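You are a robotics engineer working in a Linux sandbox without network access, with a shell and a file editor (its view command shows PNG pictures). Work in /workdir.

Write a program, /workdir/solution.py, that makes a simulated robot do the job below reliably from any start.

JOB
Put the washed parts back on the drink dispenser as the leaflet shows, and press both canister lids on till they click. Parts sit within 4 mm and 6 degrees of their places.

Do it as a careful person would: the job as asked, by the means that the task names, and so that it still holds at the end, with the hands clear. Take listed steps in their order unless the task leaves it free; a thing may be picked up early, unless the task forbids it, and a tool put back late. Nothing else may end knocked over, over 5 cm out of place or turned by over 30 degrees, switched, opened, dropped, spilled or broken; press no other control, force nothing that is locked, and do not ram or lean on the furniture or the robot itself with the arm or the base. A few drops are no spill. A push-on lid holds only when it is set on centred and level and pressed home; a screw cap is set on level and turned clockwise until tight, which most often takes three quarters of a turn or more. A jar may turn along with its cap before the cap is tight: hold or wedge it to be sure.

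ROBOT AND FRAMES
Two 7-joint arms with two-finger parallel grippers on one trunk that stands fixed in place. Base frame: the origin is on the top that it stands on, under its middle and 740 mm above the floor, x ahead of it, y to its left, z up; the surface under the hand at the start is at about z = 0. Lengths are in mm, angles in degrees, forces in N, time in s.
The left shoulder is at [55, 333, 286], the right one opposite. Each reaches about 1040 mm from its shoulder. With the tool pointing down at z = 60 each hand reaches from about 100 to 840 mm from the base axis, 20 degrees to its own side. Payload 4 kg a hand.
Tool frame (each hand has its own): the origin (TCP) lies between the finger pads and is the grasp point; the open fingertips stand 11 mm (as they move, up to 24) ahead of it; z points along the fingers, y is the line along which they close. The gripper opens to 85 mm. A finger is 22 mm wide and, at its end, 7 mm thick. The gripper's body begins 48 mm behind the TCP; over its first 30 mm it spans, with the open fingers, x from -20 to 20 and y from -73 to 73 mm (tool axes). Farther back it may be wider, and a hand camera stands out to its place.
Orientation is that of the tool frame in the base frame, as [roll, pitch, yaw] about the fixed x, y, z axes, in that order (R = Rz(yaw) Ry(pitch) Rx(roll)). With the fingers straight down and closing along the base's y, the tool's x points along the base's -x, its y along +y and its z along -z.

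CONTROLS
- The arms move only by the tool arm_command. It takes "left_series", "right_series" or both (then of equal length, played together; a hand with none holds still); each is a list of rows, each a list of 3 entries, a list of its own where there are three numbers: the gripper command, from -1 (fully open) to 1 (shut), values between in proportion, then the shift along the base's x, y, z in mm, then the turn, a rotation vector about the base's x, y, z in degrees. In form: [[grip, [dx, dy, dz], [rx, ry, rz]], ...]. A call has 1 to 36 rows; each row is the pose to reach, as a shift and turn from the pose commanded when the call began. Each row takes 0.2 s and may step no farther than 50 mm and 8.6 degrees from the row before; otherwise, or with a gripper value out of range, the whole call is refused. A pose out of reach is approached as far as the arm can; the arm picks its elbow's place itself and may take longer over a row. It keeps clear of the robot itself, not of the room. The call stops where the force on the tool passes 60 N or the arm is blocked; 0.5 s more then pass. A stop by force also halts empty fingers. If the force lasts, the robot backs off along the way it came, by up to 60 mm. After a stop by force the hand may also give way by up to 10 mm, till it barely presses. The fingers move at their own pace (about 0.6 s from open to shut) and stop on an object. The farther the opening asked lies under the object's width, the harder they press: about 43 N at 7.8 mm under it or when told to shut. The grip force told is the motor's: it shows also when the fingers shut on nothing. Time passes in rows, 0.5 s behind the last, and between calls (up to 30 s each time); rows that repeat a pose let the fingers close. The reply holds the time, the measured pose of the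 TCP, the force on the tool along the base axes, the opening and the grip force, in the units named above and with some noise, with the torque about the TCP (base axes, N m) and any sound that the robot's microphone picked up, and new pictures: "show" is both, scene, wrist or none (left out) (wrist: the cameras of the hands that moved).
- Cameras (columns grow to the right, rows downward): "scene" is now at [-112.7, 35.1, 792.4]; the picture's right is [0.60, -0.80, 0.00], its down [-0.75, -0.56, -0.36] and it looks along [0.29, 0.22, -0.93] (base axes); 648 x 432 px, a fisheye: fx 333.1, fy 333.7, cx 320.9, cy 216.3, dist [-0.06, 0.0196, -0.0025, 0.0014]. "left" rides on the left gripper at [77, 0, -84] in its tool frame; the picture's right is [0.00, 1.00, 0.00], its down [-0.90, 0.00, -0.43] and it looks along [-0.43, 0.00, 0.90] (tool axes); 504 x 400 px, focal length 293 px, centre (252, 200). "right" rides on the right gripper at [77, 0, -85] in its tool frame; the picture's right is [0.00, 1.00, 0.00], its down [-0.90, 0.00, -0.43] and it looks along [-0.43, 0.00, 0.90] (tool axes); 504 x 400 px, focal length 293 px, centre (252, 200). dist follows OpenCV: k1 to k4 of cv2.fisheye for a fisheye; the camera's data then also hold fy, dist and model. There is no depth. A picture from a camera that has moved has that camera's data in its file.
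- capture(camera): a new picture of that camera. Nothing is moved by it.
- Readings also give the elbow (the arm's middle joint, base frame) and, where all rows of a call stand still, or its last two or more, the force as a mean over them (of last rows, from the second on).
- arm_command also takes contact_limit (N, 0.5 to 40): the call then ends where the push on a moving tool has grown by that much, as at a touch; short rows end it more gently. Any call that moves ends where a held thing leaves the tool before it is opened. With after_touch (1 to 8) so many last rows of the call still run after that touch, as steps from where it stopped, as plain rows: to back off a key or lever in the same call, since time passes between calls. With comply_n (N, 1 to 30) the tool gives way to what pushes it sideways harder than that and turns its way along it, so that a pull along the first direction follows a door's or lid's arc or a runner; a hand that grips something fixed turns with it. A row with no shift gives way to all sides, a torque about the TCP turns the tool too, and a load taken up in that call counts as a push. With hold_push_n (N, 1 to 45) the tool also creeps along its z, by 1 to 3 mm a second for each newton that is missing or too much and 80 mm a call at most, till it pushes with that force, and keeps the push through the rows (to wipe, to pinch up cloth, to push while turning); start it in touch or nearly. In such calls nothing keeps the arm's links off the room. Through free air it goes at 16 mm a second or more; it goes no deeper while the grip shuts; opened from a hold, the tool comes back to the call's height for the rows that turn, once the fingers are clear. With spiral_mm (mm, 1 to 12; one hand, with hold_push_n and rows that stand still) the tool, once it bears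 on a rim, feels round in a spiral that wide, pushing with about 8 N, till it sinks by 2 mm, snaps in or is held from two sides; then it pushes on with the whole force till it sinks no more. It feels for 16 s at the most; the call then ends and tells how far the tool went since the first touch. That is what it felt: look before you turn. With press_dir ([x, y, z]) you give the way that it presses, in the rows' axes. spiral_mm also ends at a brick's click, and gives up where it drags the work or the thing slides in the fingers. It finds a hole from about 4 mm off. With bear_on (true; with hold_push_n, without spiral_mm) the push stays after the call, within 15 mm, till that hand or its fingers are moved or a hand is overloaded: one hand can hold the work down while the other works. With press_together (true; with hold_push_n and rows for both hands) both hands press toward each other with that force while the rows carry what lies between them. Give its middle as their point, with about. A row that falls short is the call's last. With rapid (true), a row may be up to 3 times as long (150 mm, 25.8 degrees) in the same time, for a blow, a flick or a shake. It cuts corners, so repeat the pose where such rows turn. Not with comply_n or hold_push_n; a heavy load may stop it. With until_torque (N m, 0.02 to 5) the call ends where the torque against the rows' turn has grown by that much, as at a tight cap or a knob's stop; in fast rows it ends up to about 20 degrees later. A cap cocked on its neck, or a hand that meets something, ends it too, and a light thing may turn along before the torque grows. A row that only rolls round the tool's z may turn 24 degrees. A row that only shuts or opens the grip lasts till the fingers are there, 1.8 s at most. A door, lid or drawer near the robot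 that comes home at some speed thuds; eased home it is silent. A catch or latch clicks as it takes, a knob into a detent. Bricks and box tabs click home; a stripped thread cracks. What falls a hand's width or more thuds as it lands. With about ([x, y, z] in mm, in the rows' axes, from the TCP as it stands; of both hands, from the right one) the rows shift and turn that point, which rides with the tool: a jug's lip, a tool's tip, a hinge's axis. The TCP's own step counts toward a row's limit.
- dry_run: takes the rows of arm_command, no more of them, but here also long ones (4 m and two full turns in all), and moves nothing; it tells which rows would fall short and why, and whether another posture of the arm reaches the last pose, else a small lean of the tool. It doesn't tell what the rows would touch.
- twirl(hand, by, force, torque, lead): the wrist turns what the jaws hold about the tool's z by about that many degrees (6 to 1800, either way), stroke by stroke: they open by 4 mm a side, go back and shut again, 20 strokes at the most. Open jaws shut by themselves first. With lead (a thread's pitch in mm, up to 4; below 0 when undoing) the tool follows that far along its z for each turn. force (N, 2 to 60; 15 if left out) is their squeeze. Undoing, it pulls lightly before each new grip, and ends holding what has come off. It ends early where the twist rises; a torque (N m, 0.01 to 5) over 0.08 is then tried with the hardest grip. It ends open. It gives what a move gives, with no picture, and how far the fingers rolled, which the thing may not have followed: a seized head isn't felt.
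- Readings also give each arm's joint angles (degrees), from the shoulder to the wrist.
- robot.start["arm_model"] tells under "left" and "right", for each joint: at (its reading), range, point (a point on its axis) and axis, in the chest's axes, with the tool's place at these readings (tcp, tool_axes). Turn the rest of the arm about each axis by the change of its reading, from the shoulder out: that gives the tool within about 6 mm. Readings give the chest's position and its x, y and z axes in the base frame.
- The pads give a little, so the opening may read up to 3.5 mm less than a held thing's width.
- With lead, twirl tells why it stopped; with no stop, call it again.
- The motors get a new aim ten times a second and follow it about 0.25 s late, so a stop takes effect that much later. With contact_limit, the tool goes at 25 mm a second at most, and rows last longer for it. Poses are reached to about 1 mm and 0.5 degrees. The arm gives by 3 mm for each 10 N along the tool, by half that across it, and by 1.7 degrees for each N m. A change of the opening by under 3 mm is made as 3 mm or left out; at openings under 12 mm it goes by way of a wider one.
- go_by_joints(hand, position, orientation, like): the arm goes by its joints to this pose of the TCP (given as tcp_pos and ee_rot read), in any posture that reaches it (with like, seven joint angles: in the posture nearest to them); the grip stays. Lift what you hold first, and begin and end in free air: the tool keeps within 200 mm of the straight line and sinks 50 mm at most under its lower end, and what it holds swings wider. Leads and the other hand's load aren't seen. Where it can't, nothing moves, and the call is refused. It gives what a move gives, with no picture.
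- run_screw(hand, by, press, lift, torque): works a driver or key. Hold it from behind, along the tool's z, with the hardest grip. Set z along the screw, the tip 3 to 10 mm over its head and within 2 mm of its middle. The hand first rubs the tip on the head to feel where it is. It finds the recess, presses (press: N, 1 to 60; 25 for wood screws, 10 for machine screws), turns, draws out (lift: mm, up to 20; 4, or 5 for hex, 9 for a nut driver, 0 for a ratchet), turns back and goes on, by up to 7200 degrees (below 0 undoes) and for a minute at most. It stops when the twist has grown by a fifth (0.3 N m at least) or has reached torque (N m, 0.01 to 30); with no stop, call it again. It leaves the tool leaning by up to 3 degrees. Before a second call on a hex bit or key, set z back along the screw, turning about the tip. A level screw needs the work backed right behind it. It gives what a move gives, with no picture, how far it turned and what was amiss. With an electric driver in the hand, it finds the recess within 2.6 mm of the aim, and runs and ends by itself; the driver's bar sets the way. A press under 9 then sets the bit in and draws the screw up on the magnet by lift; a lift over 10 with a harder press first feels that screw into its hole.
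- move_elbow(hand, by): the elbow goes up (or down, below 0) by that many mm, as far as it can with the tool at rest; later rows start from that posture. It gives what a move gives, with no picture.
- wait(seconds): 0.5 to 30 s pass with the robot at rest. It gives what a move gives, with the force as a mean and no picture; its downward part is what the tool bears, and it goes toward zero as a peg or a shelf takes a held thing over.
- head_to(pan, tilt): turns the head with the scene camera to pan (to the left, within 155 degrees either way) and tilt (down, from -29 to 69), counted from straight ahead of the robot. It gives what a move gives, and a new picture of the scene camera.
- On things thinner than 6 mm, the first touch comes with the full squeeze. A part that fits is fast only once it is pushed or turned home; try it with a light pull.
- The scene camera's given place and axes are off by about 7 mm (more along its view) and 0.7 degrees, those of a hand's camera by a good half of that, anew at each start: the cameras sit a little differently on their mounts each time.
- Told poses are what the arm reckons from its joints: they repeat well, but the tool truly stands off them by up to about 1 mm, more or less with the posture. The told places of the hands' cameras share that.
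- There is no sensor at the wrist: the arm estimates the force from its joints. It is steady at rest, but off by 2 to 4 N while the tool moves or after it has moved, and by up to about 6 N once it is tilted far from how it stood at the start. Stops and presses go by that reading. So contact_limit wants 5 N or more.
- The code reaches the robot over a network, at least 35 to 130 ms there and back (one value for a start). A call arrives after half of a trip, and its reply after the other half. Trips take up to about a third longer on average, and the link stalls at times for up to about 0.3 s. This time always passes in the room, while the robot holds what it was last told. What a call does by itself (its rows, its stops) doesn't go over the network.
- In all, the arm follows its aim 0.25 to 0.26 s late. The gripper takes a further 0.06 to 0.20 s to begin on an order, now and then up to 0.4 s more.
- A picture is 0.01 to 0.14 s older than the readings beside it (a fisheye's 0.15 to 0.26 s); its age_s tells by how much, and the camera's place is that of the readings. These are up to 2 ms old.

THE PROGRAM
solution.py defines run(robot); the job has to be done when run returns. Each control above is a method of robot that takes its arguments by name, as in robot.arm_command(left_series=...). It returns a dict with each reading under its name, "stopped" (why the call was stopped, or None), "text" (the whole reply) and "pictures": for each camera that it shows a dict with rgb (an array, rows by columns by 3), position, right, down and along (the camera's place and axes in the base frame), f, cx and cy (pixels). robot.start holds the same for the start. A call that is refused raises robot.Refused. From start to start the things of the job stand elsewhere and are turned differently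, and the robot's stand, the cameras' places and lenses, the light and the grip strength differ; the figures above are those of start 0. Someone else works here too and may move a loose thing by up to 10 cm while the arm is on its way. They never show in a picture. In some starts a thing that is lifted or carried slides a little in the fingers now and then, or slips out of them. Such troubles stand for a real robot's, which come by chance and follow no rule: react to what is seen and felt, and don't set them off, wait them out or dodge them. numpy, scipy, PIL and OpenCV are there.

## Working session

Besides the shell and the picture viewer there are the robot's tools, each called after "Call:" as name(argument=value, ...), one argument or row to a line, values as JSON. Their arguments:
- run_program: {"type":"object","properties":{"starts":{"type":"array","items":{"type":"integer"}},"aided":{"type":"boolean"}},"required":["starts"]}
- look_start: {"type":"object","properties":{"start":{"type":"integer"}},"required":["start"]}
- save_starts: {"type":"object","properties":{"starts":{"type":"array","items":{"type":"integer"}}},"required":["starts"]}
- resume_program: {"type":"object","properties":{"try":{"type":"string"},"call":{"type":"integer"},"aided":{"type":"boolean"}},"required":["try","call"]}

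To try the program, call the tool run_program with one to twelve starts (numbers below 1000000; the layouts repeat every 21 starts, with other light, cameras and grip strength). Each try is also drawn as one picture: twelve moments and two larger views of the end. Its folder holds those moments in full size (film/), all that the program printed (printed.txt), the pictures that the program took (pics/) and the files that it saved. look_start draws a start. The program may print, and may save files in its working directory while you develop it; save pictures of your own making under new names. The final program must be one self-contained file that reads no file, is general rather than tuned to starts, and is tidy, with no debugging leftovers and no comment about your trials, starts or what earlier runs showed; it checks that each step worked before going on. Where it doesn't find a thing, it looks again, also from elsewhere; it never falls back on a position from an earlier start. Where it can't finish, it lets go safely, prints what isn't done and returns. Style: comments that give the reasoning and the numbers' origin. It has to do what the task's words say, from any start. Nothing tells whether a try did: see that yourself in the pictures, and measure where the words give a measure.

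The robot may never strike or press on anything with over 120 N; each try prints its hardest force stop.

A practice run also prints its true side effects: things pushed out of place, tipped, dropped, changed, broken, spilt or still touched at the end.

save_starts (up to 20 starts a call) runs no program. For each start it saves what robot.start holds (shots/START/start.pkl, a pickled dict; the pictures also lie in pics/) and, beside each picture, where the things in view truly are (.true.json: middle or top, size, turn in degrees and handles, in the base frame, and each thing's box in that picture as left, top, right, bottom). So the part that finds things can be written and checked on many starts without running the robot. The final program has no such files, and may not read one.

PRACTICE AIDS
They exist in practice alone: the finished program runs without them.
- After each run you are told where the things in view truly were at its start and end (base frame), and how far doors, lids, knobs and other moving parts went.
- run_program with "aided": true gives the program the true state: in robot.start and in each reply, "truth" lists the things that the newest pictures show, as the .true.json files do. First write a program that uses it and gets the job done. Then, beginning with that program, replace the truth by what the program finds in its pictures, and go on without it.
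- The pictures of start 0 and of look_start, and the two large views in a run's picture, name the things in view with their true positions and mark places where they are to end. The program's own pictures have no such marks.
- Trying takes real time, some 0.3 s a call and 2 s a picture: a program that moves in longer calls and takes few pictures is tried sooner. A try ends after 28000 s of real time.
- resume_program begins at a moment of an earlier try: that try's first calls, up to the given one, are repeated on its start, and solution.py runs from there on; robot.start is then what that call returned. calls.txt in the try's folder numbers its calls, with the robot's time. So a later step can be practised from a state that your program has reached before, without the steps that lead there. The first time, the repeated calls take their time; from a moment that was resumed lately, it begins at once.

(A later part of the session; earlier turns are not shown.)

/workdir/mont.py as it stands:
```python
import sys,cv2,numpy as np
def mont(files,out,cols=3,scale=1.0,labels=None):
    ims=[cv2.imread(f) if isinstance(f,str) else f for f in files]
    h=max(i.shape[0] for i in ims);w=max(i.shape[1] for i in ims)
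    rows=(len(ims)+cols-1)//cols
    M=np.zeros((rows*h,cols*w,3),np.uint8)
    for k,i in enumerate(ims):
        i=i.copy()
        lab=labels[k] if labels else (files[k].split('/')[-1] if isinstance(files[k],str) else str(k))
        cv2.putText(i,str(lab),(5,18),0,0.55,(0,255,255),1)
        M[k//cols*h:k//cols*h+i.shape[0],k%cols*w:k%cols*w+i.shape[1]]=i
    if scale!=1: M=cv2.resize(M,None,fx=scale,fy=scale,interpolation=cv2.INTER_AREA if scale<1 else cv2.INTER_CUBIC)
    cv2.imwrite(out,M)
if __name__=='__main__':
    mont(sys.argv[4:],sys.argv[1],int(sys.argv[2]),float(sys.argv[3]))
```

```bash
cd /workdir && cat src/e_plan.py src/f_body.py
```

```text
# ---------------------------------------------------------------------------------- planning

# The room round the dispenser, in its frame: the wall on its left, the window behind it, and the
# counter on its right, which belongs to other work and is not examined, so the hands stay above it.
WALL_X, WINDOW_Y, OTHER_WORK_X, OTHER_WORK_Z = -640, 495, 720, 270
SWIVELS = np.array([0, -25, 25, -50, 50, -80, 80])
LEVERS = np.array([12, 12, 8, 9, 5, 5, 2.5])  # mm that a degree of each joint moves the hand, at most
FAR = 40.0  # gaps wider than this need not be known exactly

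# Gaps to keep: to things, to the robot itself, and above the counter. Slow straight moves may pass
# closely (the robot's own guard stops at 7 by these balls); joint moves stray, and pass over parts
# that may have been moved unseen (up to 90 tall).
CLOSE, WIDE, GATE = np.array([2, 7, 3]), np.array([15, 17, 100]), np.array([20, 21, 108])
TIGHT = np.array([-1, 5, 3])  # where nothing else is left: the models are that unsure, and a touch stops the hand

Way = namedtuple("Way", "cost tools joints")  # a straight-line path, from a working pose out to free air
Plan = namedtuple("Plan", "cost hand thing grasp take put")


def begun_at(way, tool):
    """The tool poses of a way, moved so that it begins at a slightly different pose."""
    places = np.array(way.tools)[:, :3, 3]
    return pose(tool[:3, :3], places - places[0] + tool[:3, 3])


class Hand:
    """One arm: its kinematics, its latest readings, the opening asked of it, and what it holds."""

    def __init__(self, start, side):
        self.side, self.arm, self.mount = side, Arm(start, side), Mount()
        self.opening, self.load, self.grasp, self.grasped, self.other = OPEN, None, None, 0, None
        self.knocked = False  # whether its load has struck something since it was last measured
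        self.read(start)
        self.sight = inv(self.tool) @ told_pose(start["pictures"][side])  # the camera in the tool frame

    def read(self, reply):
        self.q = np.array(reply[f"{self.side}_joint angles"])
        R = Rotation.from_euler("xyz", reply[f"{self.side}_ee_rot"], degrees=True).as_matrix()
        self.tool = pose(R, reply[f"{self.side}_tcp_pos"])
        self.width = float(np.clip(reply[f"{self.side}_gripper_width"], 0, OPEN))
        self.force = np.array(reply[f"{self.side}_wrist_force"])

    def balls(self, q=None, widths=None):
        """Centres and radii of the links and the hand, for one posture or many."""
        tool, links = self.arm.forward(self.q if q is None else q)
        hand = np.unique(np.concatenate([hand_balls(w) for w in widths or [self.width]]), axis=0)
        return np.concatenate([links, apply(tool, hand[:, :3])], -2), np.r_[Arm.LINK_RADII, hand[:, 3]]

    def body(self):
        return np.r_[self.arm.column, np.c_[self.balls()]]


def sweep(a, b, step):
    """Postures on the straight joint move from a to b, so that the hand moves by `step` mm at most."""
    return np.linspace(a, b, int(np.abs(b - a) @ LEVERS / step) + 2)


def ball_gaps(centres, radii, balls):
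    """For each posture, the least gap between its balls and a fixed set."""
    gaps = np.full(centres.shape[:2], FAR)
    for group in np.array_split(balls, len(balls) // 12 + 1):
        low, high = group[:, :3].min(0), group[:, :3].max(0)
        near = (np.abs(centres - (low + high) / 2) < (high - low) / 2 + group[:, 3].max() + 100).all(-1)
        apart = norm(centres[near][:, None] - group[:, :3], axis=-1) - group[:, 3]
        gaps[near] = np.minimum(gaps[near], apart.min(1) - np.broadcast_to(radii, near.shape)[near])
    return gaps.min(1)


class Room:
    """The things known so far, and the search for postures and paths that keep clear of them."""

    def __init__(self):
        self.things, self.dispenser, self.close = [], None, CLOSE
        self.snags = []  # hands and tool poses that could not be reached, though the models saw no reason
        self.floor = 175  # till the counter has been looked over, paths also clear the 265 mm leaflet

    def distance(self, points, radii, without=None):
        """Gap from each ball to the nearest wall or thing."""
        radii = np.broadcast_to(radii, points.shape[:-1])
        gaps = np.full(radii.shape, FAR)
        if self.dispenser:
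            x, y, z = np.moveaxis(apply(inv(self.dispenser.T), points), -1, 0)
            walls = np.minimum(x - WALL_X, WINDOW_Y - y)
            other_work = corner_distance(np.maximum(OTHER_WORK_X - x, -100 - y), z - OTHER_WORK_Z)
            gaps = np.minimum(gaps, np.minimum(walls, other_work) - radii)
        low = points[..., 2] - radii < 280 + FAR  # nothing on the counter is taller
        points, radii, least = points[low], radii[low], gaps[low]
        for thing in self.things:
            if thing is not without:
                local = apply(inv(thing.T), points)
                near = (np.abs(local - thing.shape.middle) - thing.shape.half).max(1) - radii < least
                if near.any():
                    least[near] = np.minimum(least[near], thing.shape.distance(local[near]) - radii[near])
        gaps[low] = least
        return gaps

    def gaps(self, hand, q, widths, load=None, without=None, whole=False):
        """For each posture: the gaps to things, to the robot itself, and to the counter.

        Of the other arm only the fixed column counts unless `whole`, as it can be moved.
        """
        centres, radii = hand.balls(q, widths)
        upper_arm = centres[:, :10]
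        if load is not None:
            carried = apply(hand.arm.forward(q)[0] @ load.T, load.shape.hull)
            centres, radii = np.concatenate([centres, carried], 1), np.r_[radii, np.zeros(carried.shape[1])]
        things = self.distance(centres[:, 2:], radii[2:], without).min(1)  # the shoulder stays where it is
        other = hand.other.body() if whole else hand.other.arm.column
        robot = np.minimum(ball_gaps(centres, radii, np.r_[HEAD_POST, other]),
                           ball_gaps(centres[:, 17:], radii[17:], hand.arm.column))
        own = norm(centres[:, 17:, None] - upper_arm[:, None, [0, 1, 3, 5]], axis=-1).min(-1) - radii[17:] - 52
        return np.c_[things, np.minimum(robot, own.min(1)), (centres[..., 2] - radii)[:, 10:].min(1) - self.floor]

    def postures(self, hand, tools, widths, without=None):
        """For each tool pose and swivel: the joint angles, and a cost that is infinite where they won't do."""
        q = hand.arm.inverse(tools[..., None, :, :], SWIVELS)
        spare = hand.arm.spare(q)
        cost = np.full(spare.shape, np.inf)
        for k in range(len(SWIVELS)):  # wider swivels only where narrower ones left something to wish for
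            todo = (spare[..., k] > 0.5) & (cost.min(-1) > 5 + abs(SWIVELS[k]) / 5)
            if todo.any():
                room = self.gaps(hand, q[..., k, :][todo], widths, None, without) - self.close
                squeeze = np.maximum(10 - room[:, :2], 0).sum(1) + np.maximum(12 - spare[..., k][todo], 0)
                cost[..., k][todo] = np.where(room.min(1) >= 0, abs(SWIVELS[k]) / 5 + 1.5 * squeeze, np.inf)
        for snagged, T in self.snags:
            alike = (norm(tools[..., :3, 3] - T[:3, 3], axis=-1) < 15) & ((tools * T)[..., :3, :3].sum((-1, -2)) > 2.98)
            cost[alike & (snagged is hand)] += 40
        return q, cost

    def way_out(self, hand, q, widths, load=None, rise=0, without=None):
        """A path of small straight steps from a posture to free air, the first `rise` mm straight up."""
        ring = rot(2, np.arange(0, 360, 30))[..., 0]
        headings = np.r_[[[0, 0, 1]], ring * 0.25 + [0, 0, 0.97], ring * 0.7 + [0, 0, 0.7], ring]
        tools, joints = [hand.arm.forward(q)[0]], [q]
        room = self.gaps(hand, q[None], widths, load, without)[0]
        while (room < GATE).any():
            risen = tools[-1][2, 3] - tools[0][2, 3]
            steep = headings[:13] if risen < 30 else headings  # till the fingers are past what they were round
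            steps = headings[:1] * min(12, rise - risen) if risen < rise - 0.1 else steep * 12
            nexts = shifted(tools[-1], steps)
            q = hand.arm.inverse(nexts, joints[0][2])
            ok = (hand.arm.spare(q) > min(2, hand.arm.spare(joints[0]) - 0.1)) & (np.abs(q - joints[-1]).max(1) < 15)
            if len(tools) > 34 or not ok.any():
                return None
            nexts, q, steps = nexts[ok], q[ok], steps[ok]
            empty, laden = (self.gaps(hand, q, widths, carried, without) for carried in (None, load))
            upward = steps[:, 2] == norm(steps, axis=1)  # a part may slide up along what it sat in
            allowed = (empty >= np.minimum(self.close, room)).all(1) & (upward | (laden >= CLOSE + [4, 0, 0]).all(1))
            worth = np.minimum(laden - GATE, 0) @ [1, 1, 0] * 0.5 * (room[2] > GATE[2] - 30) + steps[:, 2] + upward
            if not allowed.any():
                return None
            best = np.argmax(np.where(allowed, worth, -np.inf))
            tools.append(nexts[best])
            joints.append(q[best])
            room = laden[best]
        return Way(len(tools) / 2, tools, joints)

    def best_way(self, hand, q, cost, widths, load, rise, without=None):
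        """The cheapest of a grasp's postures from which there is a way out, or None."""
        for index in np.argsort(cost, axis=None)[:4]:
            index = np.unravel_index(index, cost.shape)
            way = np.isfinite(cost[index]) and self.way_out(hand, q[index], widths, load, rise, without)
            if way:
                return way._replace(cost=way.cost + cost[index])
        return None

    def waypoints(self, hand, heights, rolls, spacing=21):
        """Postures with the fingers down, all round the arm's column, for some angles of the last joint."""
        grid = itertools.product((270, 390, 520), range(-168, 169, spacing), heights, rolls)
        radius, bearing, z, roll = np.array(list(grid)).T
        tools = shifted(at(z=z, yaw=bearing) @ pose(DOWN, radius[:, None] * [1, 0, 0]), hand.arm.shoulder * [1, 1, 0])
        q = hand.arm.inverse(tools, 0)
        q[:, 6] = roll
        return q[hand.arm.spare(q) > 0]

    def route(self, hand, goal, whole):
        """Postures that lead to a goal by straight joint moves, or None (a lazily checked road map)."""
        def gaps(q):
            return self.gaps(hand, q, [hand.width], hand.load, whole=whole)

        margins = np.minimum(WIDE, gaps(np.array([hand.q, goal])).min(0) - 1)

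        def free(a, b):
            q = sweep(a, b, 30)
            return all((gaps(part) >= margins).all() for part in (q[2::5], q) if len(part))

        if free(hand.q, goal):
            return goal[None]
        nodes = self.waypoints(hand, (240, 340, 440), (hand.q[6], goal[6]))
        nodes = np.r_[[hand.q, goal], nodes[(gaps(nodes) >= GATE).all(1)]]
        lengths = norm((nodes[:, None] - nodes) * LEVERS, axis=-1) + 80
        lengths[0, 1] = lengths[1, 0] = 0  # zero stands for no road
        checked = set()
        for _ in range(400):
            before = dijkstra(lengths, indices=1, return_predecessors=True)[1]
            if before[0] < 0:
                break
            path = [0]
            while path[-1] != 1:
                path.append(before[path[-1]])
            for a, b in zip(path, path[1:]):
                if (a, b) not in checked and not free(nodes[a], nodes[b]):
                    lengths[a, b] = lengths[b, a] = 0
                    break
                checked.add((a, b))
            else:
                return nodes[path[1:]]
        return None

    def free_places(self, kind, toward):
        """Poses for a part on the open counter, well within an arm's reach; those nearest a point come first."""
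        grid = itertools.product(range(-500, 551, 50), range(-250, 251, 50), np.arange(0, 360 / len(kind.turns), 45))
        x, y, yaw = np.array(list(grid)).T
        places = self.dispenser.T @ at(x, y, 0, yaw)
        feet = norm(places[:, None, :3, 3] - [(0, 0, 0), (60, 330, 0), (60, -330, 0)], axis=2).min(1)
        places = places[(self.distance(apply(places, kind.shape.hull), 0).min(1) > 20) & (feet > 190) & (feet < 640)]
        return places[np.argsort(norm(places[:, :3, 3] - toward, axis=1))]

    def way_to(self, hand, goal, rise):
        """The best way for a hand to bring its load to a goal, or None."""
        q, cost = self.postures(hand, goal @ hand.load.kind.turns @ inv(hand.load.T), parting(hand.grasped))
        cost += np.nan_to_num(np.abs(q[..., 6] - hand.q[6])) / 60
        return self.best_way(hand, q, cost, parting(hand.grasped), hand.load, rise)

    def transfer(self, hand, thing, goal, rise):
        """The best plan by which this hand takes a thing to a goal, or None."""
        kind = thing.kind
        holds = np.array([grasp.tool for grasp in kind.takes])
        ends = [T @ kind.turns @ holds[:, None] for T in (goal, thing.T)]
        q = np.zeros((2, len(holds), len(kind.turns), len(SWIVELS), 7))
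        cost = np.full(q.shape[:-1], np.inf)
        for width in {grasp.width for grasp in kind.takes}:
            todo = np.array([grasp.width == width for grasp in kind.takes])
            for end, widths in enumerate((parting(width), reaching(width))):
                if todo.any():
                    q[end, todo], cost[end, todo] = self.postures(hand, ends[end][todo], widths, thing)
                    todo &= np.isfinite(cost[end]).any((1, 2))
        cost += np.nan_to_num(np.abs(q[..., 6] - hand.q[6])) / 60  # rather not roll the wrist far
        totals = cost.min((2, 3)).sum(0) + [grasp.cost for grasp in kind.takes]
        lift = 0 if thing.loose else max(30, kind.stages[0])  # it may have to be taken out of its seat again
        for i in np.argsort(totals)[:10]:
            if np.isfinite(totals[i]):
                grasp = kind.takes[i]
                load = Thing(kind, inv(grasp.tool))
                put = self.best_way(hand, q[0, i], cost[0, i], parting(grasp.width), load, rise, thing)
                take = put and self.best_way(hand, q[1, i], cost[1, i], reaching(grasp.width), load, lift, thing)
                if take:
                    return Plan(grasp.cost + put.cost + take.cost, hand, thing, grasp, take, put)
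        return None


# ---------------------------------------------------------------------------------- moving

class Body:
    """Moves the arms along planned paths, takes pictures, and keeps the hands' readings up to date."""

    def __init__(self, robot):
        self.robot, self.room, self.head = robot, Room(), Mount()
        self.hands = [Hand(robot.start, side) for side in ("left", "right")]
        self.hands[0].other, self.hands[1].other = self.hands[::-1]
        self.clicks, self.lost = 0, None  # lost: a part that has gone, with the pose that it last had

    def order(self, control, **arguments):
        reply = getattr(self.robot, control)(**arguments)
        for hand in self.hands:
            hand.read(reply)
        self.clicks += bool(re.search(r"heard:.*(snap|click)", reply["text"]))
        for hand in self.hands:
            if hand.load and hand.width < 0.6 * hand.grasped:  # the jaws are shutting, on a thinner spot or on nothing
                hand.read(self.robot.wait(seconds=0.5))
                hand.grasped = hand.width
                if hand.width < 1.2:  # the thinnest wall is 2.5 thick
                    self.lost, hand.load = Thing(hand.load.kind, hand.tool @ hand.load.T), None
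                    raise Trouble(f"the {self.lost.kind.name} slipped out")
        return reply

    def view(self, picture, hand=None):
        """A picture of a hand's camera or the head's; all but that hand itself is masked generously."""
        far = np.concatenate([HEAD_POST] + [other.body() for other in self.hands if other is not hand])
        far[:, 3] = 1.1 * far[:, 3] + 3
        if hand is None:
            return View(picture, told_pose(picture), self.head, far)
        own = hand.body()
        own[own[:, 3] > 40, 3] += 6
        # The camera's told place and the TCP's disagree by a millimetre; the TCP is the one that is steered.
        return View(picture, hand.tool @ hand.sight, hand.mount, np.r_[far, own], [pads(hand.width, hand.tool)])

    def look(self, hand):
        return self.view(self.robot.capture(camera=hand.side)["pictures"][hand.side], hand)

    def rows(self, hand, tools, **options):
        """One call with a row for each tool pose. A stop resets the commanded pose, so rows start from the measured."""
        grip = float(1 - 2 * hand.opening / OPEN)
        series = [[grip, six[:3].tolist(), six[3:].tolist()] for six in (difference(hand.tool, T) for T in tools)]
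        return self.order("arm_command", show="none", **{f"{hand.side}_series": series}, **options)

    def glide(self, hand, tools, step=14, **options):
        """Straight moves through tool poses, `step` mm or 5 degrees a row; gives the reason of a stop, or None."""
        poses = []
        for a, b in zip([hand.tool, *tools], tools):
            six = difference(a, b)
            count = int(max(norm(six[:3]) / step, norm(six[3:]) / 5)) + 1
            for part in nudge(six * np.arange(1, count + 1)[:, None] / count):
                poses.append(pose(part[:3, :3] @ a[:3, :3], a[:3, 3] + part[:3, 3]))
        for first in range(0, len(poses), 36):
            stopped = self.rows(hand, poses[first:first + 36], **options)["stopped"]
            if stopped:
                return stopped
        arrived, rest = near(hand.tool, tools[-1], 4, 3), difference(hand.tool, tools[-1])[:3]
        if norm(rest) > 2:  # something bears the hand: ease off, so that it does not press on
            self.rows(hand, [shifted(hand.tool, -np.clip(rest, -25, 25))])
        return None if arrived else "fell short"

    def grip(self, hand, opening):
        if opening != hand.opening:
            hand.opening = opening
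            self.rows(hand, [hand.tool] * 4)

    def back_out(self, hand, tools):
        """Leaves along a way from wherever on it the hand has stopped."""
        nearest = np.argmin(norm(tools[:, :3, 3] - hand.tool[:3, 3], axis=1))
        self.glide(hand, tools[min(nearest + 1, len(tools) - 1):])

    def rise(self, hand):
        """Brings the hand out into free air, if it is not there."""
        if (self.room.gaps(hand, hand.q[None], [hand.width], hand.load) < WIDE).any():
            way = self.room.way_out(hand, hand.q, [hand.width], hand.load)
            self.glide(hand, way.tools[1:] if way else [shifted(hand.tool, (0, 0, 60))], contact_limit=15)

    def follow(self, hand, path):
        """Joint moves through postures, in pieces short enough for the robot to keep to their line."""
        for goal in path:
            count = int(np.abs(goal - hand.q)[:6].max() / 45) + 1
            for q in np.linspace(hand.q, goal, count + 1)[1:]:
                T = hand.arm.forward(q)[0]
                angles = Rotation.from_matrix(T[:3, :3]).as_euler("xyz", degrees=True)
                try:
                    stopped = self.order("go_by_joints", hand=hand.side, position=T[:3, 3].tolist(),
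                                         orientation=angles.tolist(), like=q.tolist())["stopped"]
                except self.robot.Refused:  # close to the other arm, only rows are taken
                    stopped = self.glide(hand, hand.arm.forward(sweep(hand.q, q, 40)[1:])[0], step=45)
                if stopped:
                    raise Trouble(f"the {hand.side} arm was {stopped}")

    def parking(self, hand, inward):
        """Postures in free air, with the shoulder turned toward the other arm by `inward` degrees at most."""
        spots = self.room.waypoints(hand, (240, 340, 440), (hand.q[6], -90, 90), 7)
        spots = spots[spots[:, 0] < inward]
        return spots[(self.room.gaps(hand, spots, [hand.width], hand.load) >= GATE).all(1)]

    def park(self, hand, spots, worth=0):
        """Goes to a near and worthy one of some postures, past the other arm as it stands; tells whether it did."""
        self.rise(hand)
        for spot in spots[np.argsort(np.abs(spots - hand.q) @ LEVERS - worth)][:8]:
            path = self.room.route(hand, spot, whole=True)
            if path is not None:
                self.follow(hand, path)
                return True
        return False

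    def make_way(self, hand, postures):
        """Moves the other arm aside if it stands near any of this arm's postures; tells whether it is clear now."""
        other = hand.other
        centres, radii = hand.balls(postures, [OPEN])
        fine = np.c_[centres.reshape(-1, 3), np.tile(radii, len(postures))]
        coarse = fine[fine[:, 3] > 20] + [0, 0, 0, 20]  # the large balls, grown to cover the small ones
        if hand.load:
            coarse = np.r_[coarse, np.c_[hand.arm.forward(postures)[0][:, :3, 3], np.full(len(postures), 120)]]

        def gaps(q):
            """Its shoulder cannot leave, but it can turn its narrow side; so there half of the gap will do."""
            centres, radii = other.balls(q)
            return np.minimum(ball_gaps(centres[:, 5:], radii[5:], coarse),
                              2 * ball_gaps(centres[:, :5], radii[:5], fine))

        if gaps(other.q[None])[0] > 25:
            return True
        spots = self.parking(other, 50)  # farther in stands the head's post
        room = gaps(spots)
        enough = min(room.max(initial=0) - 4, 25)
        return gaps(other.q[None])[0] > enough or self.park(other, spots[room > enough], 100 * room[room > enough])

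    def travel(self, hand, goal, then=()):
        """Goes to a posture in free air, with the other arm clear of the way there and of the postures `then`."""
        self.rise(hand)
        for _ in range(2):
            path = self.room.route(hand, goal, whole=False)
            if path is not None:
                postures = [sweep(a, b, 90) for a, b in zip([hand.q, *path], path)] + [[q] for q in then[::3]]
                if self.make_way(hand, np.concatenate(postures)):
                    return self.follow(hand, path)
            self.park(hand, self.parking(hand, 5))  # it may be this arm that hems the other one in
        raise Trouble(f"the {hand.side} arm finds no way")
```

```bash
cd /workdir && cat src/g_find.py src/z_dev.py; cat sm.sh lg.sh edit.py
```

```text
# ---------------------------------------------------------------------------------- finding things

ON_COUNTER = [4, 4, 0, 0, 0, 3]  # the freedom of a thing that stands on the counter

LEANS = nudge([(x, y, z, a, b, 0) for x in range(-6, 7, 3) for y in range(-6, 7, 3) for z in range(-12, 13, 4)
               for a in range(-20, 21, 5) for b in range(-20, 21, 5)])  # how a fallen part may lie off the level


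class Scout:
    """Finds the dispenser, the leaflet and the parts, and learns how the cameras sit."""

    MOUNT_FREEDOM = [2, 2, 2, 0.4, 0.4, 0.4]

    def __init__(self, body):
        self.body, self.room = body, body.room
        pictures = body.robot.start["pictures"]
        self.views = [body.view(pictures[hand.side], hand) for hand in body.hands]
        self.scenes = [body.view(pictures["scene"])]
        self.pad_sights = [self.sight_pads(hand, pictures[hand.side]) for hand in body.hands]

    def sight_pads(self, hand, picture):
        """The pads' place is known exactly, so their picture shows how the hand's camera is shifted."""
        thing, view = pads(hand.width, hand.tool), View(picture, told_pose(picture), hand.mount, np.zeros((0, 4)))
        points, tangents, _ = view.edges(thing)
        _, normals, scale = view.trace(thing.T, points, tangents)
        across, along = np.arange(-11.0, 12), np.arange(-27, 28, 1.5)  # it is least sure along its view
        shifts = np.array(list(itertools.product(across, across, along)))
        pixels = view.lens(apply(inv(view.told) @ thing.T, points) - shifts[:, None])
        scores = (sample(blur(view.lines, 1.5), pixels) * doubled(normals) * scale[:, None]).sum((1, 2))
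        hand.mount.T = at(*shifts[scores.argmax()])
        fit([(thing, view)], {hand.mount: self.MOUNT_FREEDOM}, [3, 2, 2, 1.5, 1.5, 1])
        return thing, view

    def dispenser_guesses(self, view):
        """Likely poses of the dispenser round the largest red patch; its tower looks alike from both sides."""
        red, green, blue = np.moveaxis(view.colour, -1, 0)
        reddish = (red - green > 0.3) & (np.abs(green - blue) < (red - green) / 2)
        ticks = np.arange(-1100.0, 1101, 20)
        grid = np.stack(np.meshgrid(ticks, ticks, [120], indexing="ij"), -1)[:, :, 0]
        patch = cv2.blur(sample(reddish.astype(np.float32), view.project(grid)) * view.shows(grid), (9, 9))
        if patch.max() < 0.2:
            return []
        centre = grid[np.unravel_index(patch.argmax(), patch.shape)][:2]
        return [T @ flip for _, T in candidates(view, DISPENSER.shape, np.eye(4), range(0, 360, 6), centre, 140, 5, 2)
                for flip in (np.eye(4), at(0, 110, 0, 180))]

    def dispenser_in(self, view, guess):
        """How much a picture speaks for the dispenser near a pose, and its best fit there."""
        if view.support(Thing(DISPENSER, guess))[1] < 0.1:
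            return 0, guess
        _, T = candidates(view, DISPENSER.shape, np.eye(4), yaw_of(guess) + np.arange(-4, 5, 2), guess[:2, 3], 28, 4, 1)[0]
        thing = Thing(DISPENSER, T)
        fit([(thing, view)], {thing: [10, 10, 6, 1, 1, 4]}, [4, 3, 3, 2, 2, 1.5])
        amount = len(view.edges(thing)[0]) / len(DISPENSER.shape.points)
        return (view.support(thing)[0] - 0.25) * amount, at(*thing.T[:2, 3], 0, yaw_of(thing.T))  # 0.25 is chance

    def turn_head(self, pan, tilt):
        reply = self.body.order("head_to", pan=float(np.clip(pan, -150, 150)), tilt=float(np.clip(tilt, 30, 68)))
        self.scenes.append(self.body.view(reply["pictures"]["scene"]))
        return self.scenes[-1]

    def swing_arms(self):
        """Turns each arm outward, high above the counter, as it may be hiding something."""
        for hand in self.body.hands:
            spots = self.body.parking(hand, max(hand.q[0] - 25, -130))
            self.body.park(hand, spots[hand.arm.forward(spots)[0][:, 2, 3] > 400])

    def find_dispenser(self):
        views = self.views + self.scenes
        for pan in (60, 0, -60, None):
            verdicts = [[self.dispenser_in(view, guess) for view in views]
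                        for guess in itertools.chain(*map(self.dispenser_guesses, views))]
            best = max(verdicts, key=lambda verdict: sum(worth for worth, _ in verdict), default=[(0, None)])
            worth, T = max(best, key=lambda item: item[0])
            if worth > 0.08:
                self.room.dispenser = Thing(DISPENSER, T, np.eye(4))
                self.room.things = [self.room.dispenser]
                return
            if pan is not None:
                self.swing_arms()
                views = [self.turn_head(pan, 55)] + [self.body.look(hand) for hand in self.body.hands]
        raise Trouble("the dispenser is not to be seen")

    def leaflet_in(self, view):
        """The best fit of a sheet that faces the front and is full of print, with its worth."""
        D, found = self.room.dispenser, [(0, None)]
        sheet = np.array(list(itertools.product(range(-190, 191, 10), range(-130, 131, 10), [0])))
        yaws = yaw_of(D.T) + np.arange(-30, 31, 3)
        for centre in apply(D.T, np.array([(x, 330, 0) for x in (-320, 0, 320)])):
            for _, T in candidates(view, LEAFLET.shape, EASEL, yaws, centre[:2], 170, 8, 3):
                thing = Thing(LEAFLET, T)
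                fit([(thing, view)], {thing: [10, 6, 10, 1, 3, 3]}, [4, 3, 3, 2, 2, 1.5], [D])
                support, share = view.support(thing, [D])
                face = apply(thing.T, sheet)
                face = face[view.shows(face)]
                eye = apply(inv(thing.T), view.eye)[0]  # seen edge-on, any long line would pass for a sheet
                if share > 0.6 and len(face) and eye[2] > 0.2 * norm(eye) and not thing.overlaps(D):
                    found.append((support * norm(sample(view.lines, view.project(face)[None]), axis=2).mean(), thing))
        return max(found, key=lambda item: item[0])

    def find_leaflet(self):
        """The leaflet's easel is only an obstacle; the head camera shows it whole unless an arm is in front."""
        x, y, _ = apply(self.room.dispenser.T, np.array([150, 250, 0]))[0] - HEAD_POST[-1, :3]
        for turn in range(5):
            view = self.turn_head(np.degrees(np.arctan2(y, x)), 50) if turn else self.scenes[0]
            if view.support(self.room.dispenser)[1] > 0.3:
                fit([(self.room.dispenser, view)], {view.mount: [5, 5, 8, 0.6, 0.6, 0.6]}, [4, 3, 3, 2, 2, 1.5])
            worth, thing = self.leaflet_in(view)
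            if worth > 0.08:
                sights = [(thing, view) for view in [view] + self.views if view.support(thing)[1] > 0.2]
                fit(sights, {thing: [10, 6, 10, 1, 2, 2]}, [6, 4, 4, 3, 2, 2], self.room.things)
                self.room.things.append(thing)
                return
            if turn:
                self.swing_arms()

    def sightings(self, view, kinds, centres, reach, known):
        """Parts that the picture bears out on the counter round some centres, each with its worth."""
        found = []
        for kind, centre in itertools.product(kinds, centres):
            for score, T in candidates(view, kind.shape, np.eye(4), kind.yaws, centre[:2], reach, 3, 3):
                thing = Thing(kind, T)
                if score > 0.12 and view.support(thing, known)[1] > 0.55 and view.has_colour(thing, known):
                    fit([(thing, view)], {thing: ON_COUNTER}, [3, 2, 1.5, 1], known)
                    settle(thing, [view], known)
                    support, share = view.support(thing, known)
                    if support > kind.least and not any(map(thing.overlaps, known)):
                        found.append(((support - kind.least) * share ** 2 * len(kind.shape.points) ** 0.5, thing))
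        return found

    def missing(self, things):
        """The kinds of which `things` has too few, once for each missing part."""
        kinds = [kind for kind, _ in STEPS]
        for thing in things:
            if thing.kind in kinds:
                kinds.remove(thing.kind)
        return kinds

    def outlooks(self, spots):
        """Postures to look down from, each with its hand and the spots that it should show."""
        found = []
        for hand, view in zip(self.body.hands, self.views):
            q = self.room.waypoints(hand, (315, 390), (-144, -72, 0, 72, 144))
            q = q[(self.room.gaps(hand, q, [OPEN]) >= GATE).all(1)]
            for posture, camera in zip(q, hand.arm.forward(q)[0] @ hand.sight):
                local = apply(inv(camera), spots)  # the fingers fill the picture's lower corners
                shown = (np.abs(view.lens(local) - view.centre + [0, 30]) < view.centre - [35, 65]).all(1)
                found.append((hand, posture, shown & self.plain_from(camera[:3, 3], spots)))
        return found

    def plain_from(self, eye, spots):
        """Which spots are near enough to an eye for small parts to show, and not behind the dispenser."""
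        into = inv(self.room.dispenser.T)
        behind = DISPENSER.shape.hides(apply(into, spots), apply(into, eye)[0], 15)
        return (norm(spots - eye, axis=1) < 600) & ~behind

    def tour(self, views, centre=None):
        """Yields pictures of the counter, each with the spots it shows: of all of it, or from a centre outward."""
        D = self.room.dispenser
        spots = np.array(list(itertools.product(range(-580, 661, 40), range(-300, 341, 40), [10])), float)
        spots = apply(D.T, spots[DISPENSER.shape.distance(spots) > 30])
        feet = np.array([(0, 0, 0)] + [hand.arm.shoulder for hand in self.body.hands])
        spots = spots[norm((spots[:, None] - feet)[..., :2], axis=2).min(1) > 90]
        want = np.ones(len(spots)) if centre is None else 0.001 + np.exp(-norm(spots[:, :2] - centre[:2], axis=1) / 60)
        outlooks, views = self.outlooks(spots), list(views)
        for _ in range(24):
            if not views:
                worth = [want[shown].sum() / (5000 + np.abs(q - hand.q) @ LEVERS) for hand, q, shown in outlooks]
                hand, q, shown = outlooks.pop(int(np.argmax(worth)))
                want[shown] *= 0.5
                try:
                    self.body.travel(hand, q)
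                except Trouble:
                    continue
                self.body.grip(hand, OPEN)
                views.append(self.body.look(hand))
            view = views.pop(0)
            shown = view.shows(spots, 20) & self.plain_from(view.eye, spots)
            want[shown] *= 0.2
            yield view, spots[shown]

    def survey(self, views=()):
        """Looks over the counter till no part is missing; faint sightings count only after many pictures."""
        D, known, sightings, seen, surest = self.room.dispenser, list(self.room.things), [], [], 0
        tiles = apply(D.T, np.array(list(itertools.product(range(-500, 601, 180), range(-250, 301, 180), [10]))))
        wanted = self.missing(known)
        for view, spots in self.tour(views):
            seen.append(view)
            worth, T = self.dispenser_in(view, D.T) if len(known) == 1 else (0, None)
            if worth > max(surest, 0.06):  # a hand's camera places the dispenser better than the head's
                surest, D.T = worth, T
            centres = [tile for tile in tiles if (norm(spots - tile, axis=1) < 150).any()]
            sightings += self.sightings(view, dict.fromkeys(wanted), centres, 96, known)
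            things, sure = list(known), list(known)
            for worth, thing in sorted(sightings, key=lambda item: -item[0]):
                if thing.kind in self.missing(things) and not any(map(thing.overlaps, things)):
                    things.append(thing)
                    sure += [thing] * int(worth > 3 - 0.2 * len(seen))
            self.room.things, wanted = things, self.missing(sure)
            if not wanted:
                break
        return seen

    def borne_out(self, thing, views, freedom):
        """Fits a part to the pictures that show it. Gives its spare support, or -1 where it can't be."""
        things, kind = self.room.things, thing.kind
        views = [view for view in views if view.support(thing, things)[1] > 0.4]
        fit([(thing, view) for view in views], {thing: freedom}, [6, 4, 3, 2, 1.5, 1.5], things)
        settle(thing, views, things)
        supports = np.array([view.support(thing, things) for view in views])
        twins = [other for other in things if other.kind is kind and norm((other.T - thing.T)[:3, 3]) < 20]
        if len(views) < 2 or twins or supports[:, 1].min() < 0.3 or apply(thing.T, kind.shape.hull)[:, 2].min() < -4:
            return -1
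        coloured = any(view.has_colour(thing, things) for view in views)
        return np.average(supports[:, 0], weights=supports[:, 1]) - kind.least if coloured else -1

    def fallen_in(self, views, lost):
        """The best fit, to two or more pictures, of a part that fell: it may lean on something or lie on its side."""
        kind, things, found = lost.kind, self.room.things, [(0, None)]
        over = DISPENSER.shape.distance(apply(inv(self.room.dispenser.T), lost.T[:3, 3] * [1, 1, 0]))[0] < 40
        for view, level, rest in itertools.product(views[-2:], (0, 28, 133, 165)[:4 if over else 2], kind.rests):
            yaws = kind.yaws if rest is kind.rests[0] else range(0, 360, 8)
            for score, T in candidates(view, kind.shape, at(z=level) @ rest, yaws, lost.T[:2, 3], 150, 3, 3):
                flat, leaning = Thing(kind, T), Thing(kind, T)
                if score > 0.08 and view.support(flat, things)[1] > 0.4:
                    locate(view, leaning, things, [3] * 6, [(T @ LEANS, [3] * 6, 0)])
                    found.append((self.borne_out(leaning, views, [6] * 6), leaning))
                    if flat.loose:  # a free fit always gains a little, so it has to be clearly better
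                        found.append((self.borne_out(flat, views, ON_COUNTER) + 0.05, flat))
        return max(found, key=lambda item: item[0])

    def recover(self, lost):
        """Looks for a part that fell or was moved, from the place where it last was outward."""
        views, found = [], [(0, None)]
        for view, _ in self.tour([], lost.T[:3, 3]):
            views.append(view)
            self.refresh(view)
            if len(views) > 1:
                found.append(self.fallen_in(views, lost))
            worth, thing = max(found, key=lambda item: item[0])
            if worth > 0.16 - 0.03 * len(views) and thing:
                self.room.things.append(thing)
                return
            if len(views) == 5:
                break
        self.survey()

    def calibrate(self):
        """Fits the hand cameras' mounts and all things together, to every picture taken so far."""
        things = self.room.things
        sights = [(thing, view) for thing in things for view in self.views
                  if np.prod(view.support(thing, things)) > 0.4 * thing.kind.least]
        freedom = {thing: ON_COUNTER for thing in things}
        freedom.update({hand.mount: self.MOUNT_FREEDOM for hand in self.body.hands})
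        fit(sights + self.pad_sights, freedom, [4, 3, 3, 2, 2, 1.5, 1.5, 1, 1], things)
        for thing in things:
            settle(thing, [view for seen, view in sights if seen is thing], things)

    def find_all(self):
        self.find_dispenser()
        self.views = self.survey(self.views)
        self.calibrate()
        self.find_leaflet()
        self.room.floor = 0

    def refresh(self, view, wanted=None):
        """Measures the loose parts in a close picture anew, and tells whether the wanted one is in sight."""
        things, seen = self.room.things, False
        for thing in things:
            if thing.kind.takes and thing.loose and (thing is wanted or view.support(thing, things)[1] > 0.7):
                others = [other for other in things if other is not thing]
                trial = Thing(thing.kind, thing.T)
                fit([(trial, view)], {trial: ON_COUNTER}, [6, 4, 3, 2, 1.5, 1.5], others)
                least = thing.kind.least * (0.7 if thing is wanted else 1)  # it may show only in part
                found = [trial] if view.support(trial, others)[0] > least else []
                if not found or thing is wanted:  # it may have been moved by a hand's width
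                    found += [new for _, new in self.sightings(view, [thing.kind], [thing.T[:, 3]], 110, others)]
                if found:
                    thing.T = max(found, key=lambda new: view.evidence(new, others)).T
                    seen |= thing is wanted
        return seen


import pickle, time, os
np.set_printoptions(precision=1, suppress=True, linewidth=200)
LOG = open('log.txt', 'w')
def log(*a): LOG.write(' '.join(map(str, a)).replace('np.float64', '').replace('array', '').replace('([', '[').replace('])', ']') + '\n'); LOG.flush()
class Spy:
    def __init__(s, robot):
        s._r = robot; s.start = robot.start; s.Refused = robot.Refused; s.n = 0; s.truth = robot.start.get('truth'); s.t0 = time.time()
    def __getattr__(s, name):
        def call(**k):
            short = {a: (f'{len(v)} rows to {v[-1][0]:.2f} {np.array(v[-1][1])} {np.array(v[-1][2])}' if a.endswith('series') else np.array(v) if isinstance(v, list) else v) for a, v in k.items() if a != 'show'}
            try: r = getattr(s._r, name)(**k)
            except s.Refused as e:
                log('  REFUSED', name, short, e); raise
            s.n += 1
            h = k.get('hand') or ('left' if 'left_series' in k else 'right' if 'right_series' in k else None)
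            log(f'  #{s.n} {time.time()-s.t0:.0f}s t={r.get("time")}', name, *[f'{a}={v}' for a, v in short.items()], *(['->', np.array(r[h + '_tcp_pos']), 'q', np.array(r[h + '_joint angles']).round(), 'w', r[h + '_gripper_width'], 'F', np.array(r[h + '_wrist_force'])] if h else []), r.get('stopped') or '', *re.findall('heard:.*', r['text']))
            if r.get('pictures'): s.truth = r.get('truth')
            s.last = r
            return r
        return call
_view = Body.view
NV = [0]
def view(self, picture, hand=None):
    v = _view(self, picture, hand); v.n = NV[0]; NV[0] += 1
    side = [hand.side if hand else 'scene']
    pickle.dump(dict(picture=picture, told=v.told, side=side[0], mount=v.mount.T, balls=v.balls, fingers=hand and (hand.width, v.fingers[0].T), truth=self.robot.truth, things=[(t.kind.name, t.T, t.seat) for t in self.room.things],
                     grasp=hand and hand.grasp and tuple(hand.grasp), hands=[(h.side, h.q, h.tool, h.width, h.load and (h.load.kind.name, h.load.T)) for h in self.hands]), open(f'v{v.n:03d}.pkl', 'wb'))
    log('  view', v.n, side[0], v.eye)
    return v
Body.view = view
_print = print
def print(*a, **k):
    if 'file' in k: return _print(*a, **k)
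    log('>>', *a)
def true_pose(t):
    T = at(*t['centre'][:2], t.get('foot_top_z', [0])[0], t['yaw'])
    return T @ at(0, 27) if t['name'] in ('cocoa canister', 'malt canister') else T
def versus(robot, thing, T=None):
    T = thing.T if T is None else T
    c = [t for t in robot.truth or [] if t['name'].endswith(thing.kind.name)]
    if not c: return None
    t = min(c, key=lambda t: norm(true_pose(t)[:3, 3] - T[:3, 3]))
    return difference(thing.kind.nearest_turn(true_pose(t), T), T)[[0, 1, 2, 5]], t['tilt']
def wrap(cls, name, after):
    f = getattr(cls, name)
    def g(self, *a, **k):
        t0 = time.time(); r = f(self, *a, **k); after(self, r, time.time() - t0, *a); return r
    setattr(cls, name, g)
wrap(Scout, 'leaflet_in', lambda s, r, dt, *a: log('leaflet', r[0], r[1] and r[1].T[:3, 3]))
wrap(Scout, 'sightings', lambda s, r, dt, *a: log(f'sightings {dt:.1f}s', [(t.kind.name.split()[-1], round(float(w), 1), t.T[:2, 3].round().tolist()) for w, t in r]))
wrap(Scout, 'find_all', lambda s, r, dt: log('FOUND', *[f'\n   {t.kind.name} {t.T[:3, 3]} {yaw_of(t.T):.1f}' for t in s.room.things], *[difference(np.eye(4), h.mount.T).round(2).tolist() for h in s.body.hands]))
wrap(Scout, 'refresh', lambda s, r, dt, v, t=None: t and log(f'refresh {dt:.1f}s', r, t.kind.name, t.T[:3, 3], np.array(v.support(t, s.room.things)).round(2).tolist(), versus(s.body.robot, t)))
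wrap(Job, 'plan', lambda s, r, dt, *a: r and log(f'PLAN {dt:.1f}s', r and (r.hand.side, r.thing.kind.name, round(float(r.cost)), r.grasp.tool[:3, 3], r.grasp.tool[:3, 2].round(2).tolist(), r.take.joints[0], r.put.joints[0])))
wrap(Job, 'preview', lambda s, r, dt, p, b: log('preview', *[(t.kind.name.split()[-1], (versus(s.body.robot, t) or [0])[0]) for t in b]))
wrap(Job, 'measure', lambda s, r, dt, h, b=(): log(f'measure {dt:.1f}s in hand', inv(h.load.T)[:3, 3], Rotation.from_matrix(h.load.T[:3, :3]).as_euler('zxy', degrees=True), 'err', versus(s.body.robot, h.load, h.tool @ h.load.T), *[(t.kind.name.split()[-1], (versus(s.body.robot, t) or [0])[0]) for t in b]))
_run = run
def run(robot):
    pickle.dump(robot.start, open('start.pkl', 'wb'))
    _run(Spy(robot))
wrap(Scout, 'fallen_in', lambda s, r, dt, *a: log(f'fallen {dt:.1f}s', round(float(r[0]), 2), r[1] and (r[1].T[:3, 3], r[1].T[:3, 2].round(2).tolist(), versus(s.body.robot, r[1]))))
DROPS = {}
_take = Job.take
def take(self, plan):
    _take(self, plan)
    how = DROPS.pop(plan.thing.kind.name, None)
    if how:
        b, h = self.body, plan.hand
        if how == 'mid':
            path = self.room.route(h, plan.put.joints[-1], whole=False)
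            b.travel(h, path[0] if len(path) > 1 else (h.q + path[0]) / 2)
        if how == 'put': b.travel(h, plan.put.joints[-1])
        if how == 'tilt': b.glide(h, [h.tool @ pose(rot(1, 25))])
        log('>> FORCED DROP', how, h.tool[:3, 3])
        b.grip(h, h.grasped + 12); b.grip(h, 0)
Job.take = take
#!/bin/bash
# sm.sh RUNPREFIX : troubles of each start
for d in runs/$1_start*; do echo "== $d"; grep -E "^>>|REFUSED|Error|Traceback" $d/log.txt | grep -v -E "trials|below|sits|peck 0 0 short|^>> pressed .* 1$" | sed -e 's/position.*like.*}//' | cut -c1-150 | uniq -c | head -${2:-14}; done
#!/bin/bash
# lg.sh RUN [pattern] : compact log
grep -v "^sightings" runs/$1/log.txt | sed -e 's/  */ /g' -e 's/\[ /[/g' -e 's/like=\[[^]]*\]//' -e 's/orientation=\[[^]]*\]//' -e 's/position=\[[^]]*\]//' -e 's/np.float[0-9]*//g' -e 's/arm_command //' -e 's/go_by_joints hand=/J /' -e 's/_series=/ /' -e 's/contact_limit/cl/' -e 's/ t=[0-9.None]*//' | grep -E "${2:-.}"
def sub(f,a,b,n=1):
    f='/workdir/src/'+f+'.py' if '/' not in f and not f.endswith('.py') else f
    s=open(f).read(); assert s.count(a)>=1,(f,a); open(f,'w').write(s.replace(a,b) if n==0 else s.replace(a,b,n))
def cut(f,a,b,new):
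    f='/workdir/src/'+f+'.py' if '/' not in f and not f.endswith('.py') else f
    s=open(f).read(); i=s.index(a); j=s.index(b,i) if b else len(s); open(f,'w').write(s[:i]+new+s[j:])
```

```bash
cd /workdir && ls runs/025_start22 | head -30; ls runs/025_start22 | wc -l; for d in runs/025_start*; do echo $d; grep -E "rotor" $d/log.txt | grep -E "PLAN" | cut -c1-100 | head -0; done; grep -A1 -E "peck" runs/025_start22/log.txt | head -0; grep -E "sits" runs/025_start22/log.txt
```

```text
calls.txt
film
film.png
log.txt
pics
printed.txt
solution.py
start.pkl
v000.pkl
v001.pkl
v002.pkl
v003.pkl
v004.pkl
v005.pkl
v006.pkl
v007.pkl
v008.pkl
v009.pkl
v010.pkl
v011.pkl
v012.pkl
v013.pkl
v014.pkl
v015.pkl
v016.pkl
v017.pkl
v018.pkl
v019.pkl
v020.pkl
v021.pkl
136
runs/025_start22
runs/025_start27
runs/025_start33
runs/025_start35
runs/025_start36
runs/025_start38
runs/025_start39
runs/025_start43
>>    sits [-0.   0.4  0.  -0.  -0.   0.1] 0.54 8.72134886975573e-07
>>    sits [-0.1  0.4 -0.  -0.  -0.  -0.1] 0.73 5.888964491163051e-06
>>    sits [ 1.   0.4 -0.  -0.   0.  -0. ] 0.58 1.3417942568594299e-05
>>    sits [ 0.5  1.2 -0.   0.  -0.  -0. ] 0.6 1.3745276419285801e-06
>>    sits [ 1.3  1.4 -0.   0.  -0.  -0. ] 0.64 1.2671694094024133e-06
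>>    sits [ 1.   0.7 -0.   0.  -0.   0. ] 0.55 -1.15654717092184e-06
>>    sits [ 1.5  1.   0.   0.  -0.   0. ] 0.59 -8.294191218283231e-07
>>    sits [-0.1  0.5 -0.   0.  -0.  -0.2] 0.57 2.0868117189820623e-06
>>    sits [ 0.2  0.4  0.   0.  -0.  -0. ] 0.65 4.62777944676418e-06
>>    sits [-0.5  0.8 -0.   0.  -0.  -1.5] 0.3 1.8877139495998563e-07
>>    sits [-0.3 -0.2  0.   0.  -0.   0.2] 0.42 2.0385763832564407e-07
>>    sits [-0.3  1.7 -0.   0.  -0.  -0.2] 0.74 2.2283752798557543e-06
>>    sits [ 0.8 -0.1  0.   0.  -0.  -0.2] 0.78 3.337100650924185e-06
```

```bash
cd /workdir && cat dev.py | head -80; cat runs/025_start22/printed.txt | tail -40 | cut -c1-250
```

```text
import sys,re,pickle,json,glob,time,os
exec(''.join(open(f).read() for f in sorted(glob.glob('/workdir/src/[a-y]_*.py'))))
from mont import mont
np.set_printoptions(precision=1,suppress=True,linewidth=200)
def bright(rgb,g=0.7):
    a=rgb[...,::-1].astype(float); return np.clip((a/np.percentile(a,99.5))**g*255,0,255).astype(np.uint8)
def draw(view,rgb,things,z=2,others=(),cols=None):
    im=cv2.resize(bright(rgb),None,fx=z,fy=z,interpolation=cv2.INTER_CUBIC)
    for k,t in enumerate(things):
        P,_,_=view.edges(t,others)
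        for u in (view.project(apply(t.T,P))+.5)*z-.5:
            cv2.circle(im,(int(u[0]*16),int(u[1]*16)),10,cols[k] if cols else (0,255,0),-1,cv2.LINE_AA,4)
    return im
def balls_of(r,arms):
    B=[HEAD_POST]
    for s,a in arms.items():
        T,C=a.forward(np.array(r[s+'_joint angles'])); H=hand_balls(r[s+'_gripper_width'])
        B+=[a.column,np.c_[C,a.LINK_RADII],np.c_[apply(T,H[:,:3]),H[:,3]]]
    return np.concatenate(B)
KINDS={k.name:k for k in (PAN,GRID,BRIDGE,FUNNEL,HOOD,ROTOR,COCOA,MALT,LID,LEAFLET)}; KINDS['drink dispenser']=DISPENSER
def true_thing(t):
    k=KINDS.get(t['name'])
    if k is None: return None
    T=at(*t['centre'][:2],t['foot_top_z'][0] if 'foot_top_z' in t else 0,t['yaw'])
    if k in (COCOA,MALT): T=T@at(0,27)
    if k is LEAFLET: T=T@EASEL
    return Thing(k,T)
LAY=pickle.load(open('/workdir/layouts.pkl','rb'))
def layout(n):
    out=[]
    for t in map(true_thing,LAY[n%21]):
        if t and not any(u.kind is t.kind and norm(u.T[:3,3]-t.T[:3,3])<20 for u in out): out.append(t)
    return out
KINDS['dispenser']=DISPENSER
def load_view(run,n):
    d=pickle.load(open(sorted(glob.glob(f'/workdir/runs/{run}*/v{n:03d}.pkl'),key=len)[0],'rb')); m=Mount(); m.T=d['mount']
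    v=View(d['picture'],d.get('told',told_pose(d['picture'])),m,d['balls'],[pads(*d['fingers'])] if d.get('fingers') else []); v.side=d['side']; v.rgb=d['picture']['rgb']; v.truth=d['truth']; v.things=[]
    for name,T,seat in d['things']: t=Thing(KINDS[name],T); t.seat=seat; v.things.append(t)
    v.held=None
    for side,q,tool,w,load in d['hands']:
        if side==d['side']:
            v.tool=tool; v.q=q; v.width=w
            if load: v.held=Thing(KINDS[load[0]],tool@load[1])
    return v
def load_state(run,n):
    """A Body-like state from a saved view."""
    f=sorted(glob.glob(f'/workdir/runs/{run}*/v{n:03d}.pkl'),key=len)[0]; d=pickle.load(open(f,'rb')); st=pickle.load(open(os.path.dirname(f)+'/start.pkl','rb'))
    b=Body(type('R',(),dict(start=st))); b.room.floor=0; b.scout=Scout(b)
    for name,T,seat in d['things']: t=Thing(KINDS[name],T); t.seat=seat; b.room.things.append(t)
    b.room.dispenser=b.room.things[0]
    for h,(side,q,tool,w,load) in zip(b.hands,d['hands']):
        h.q,h.tool,h.width=q,tool,w
        if load: h.load=Thing(KINDS[load[0]],load[1]); h.grasped=w
    return b
DPOS={0:(270,300),20:(270,300),2:(270,350),13:(270,350),17:(270,350),4:(270,600),7:(270,600),12:(270,500),3:(320,650),8:(320,650),11:(320,650),16:(320,650),19:(320,550),15:(320,450),5:(320,350),6:(320,350),9:(320,350),14:(320,350),18:(320,300),10:(320,250)}
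def true_D(n): return Thing(DISPENSER,at(450,-80) if n%21==1 else at(*DPOS[n%21],0,-90))
```

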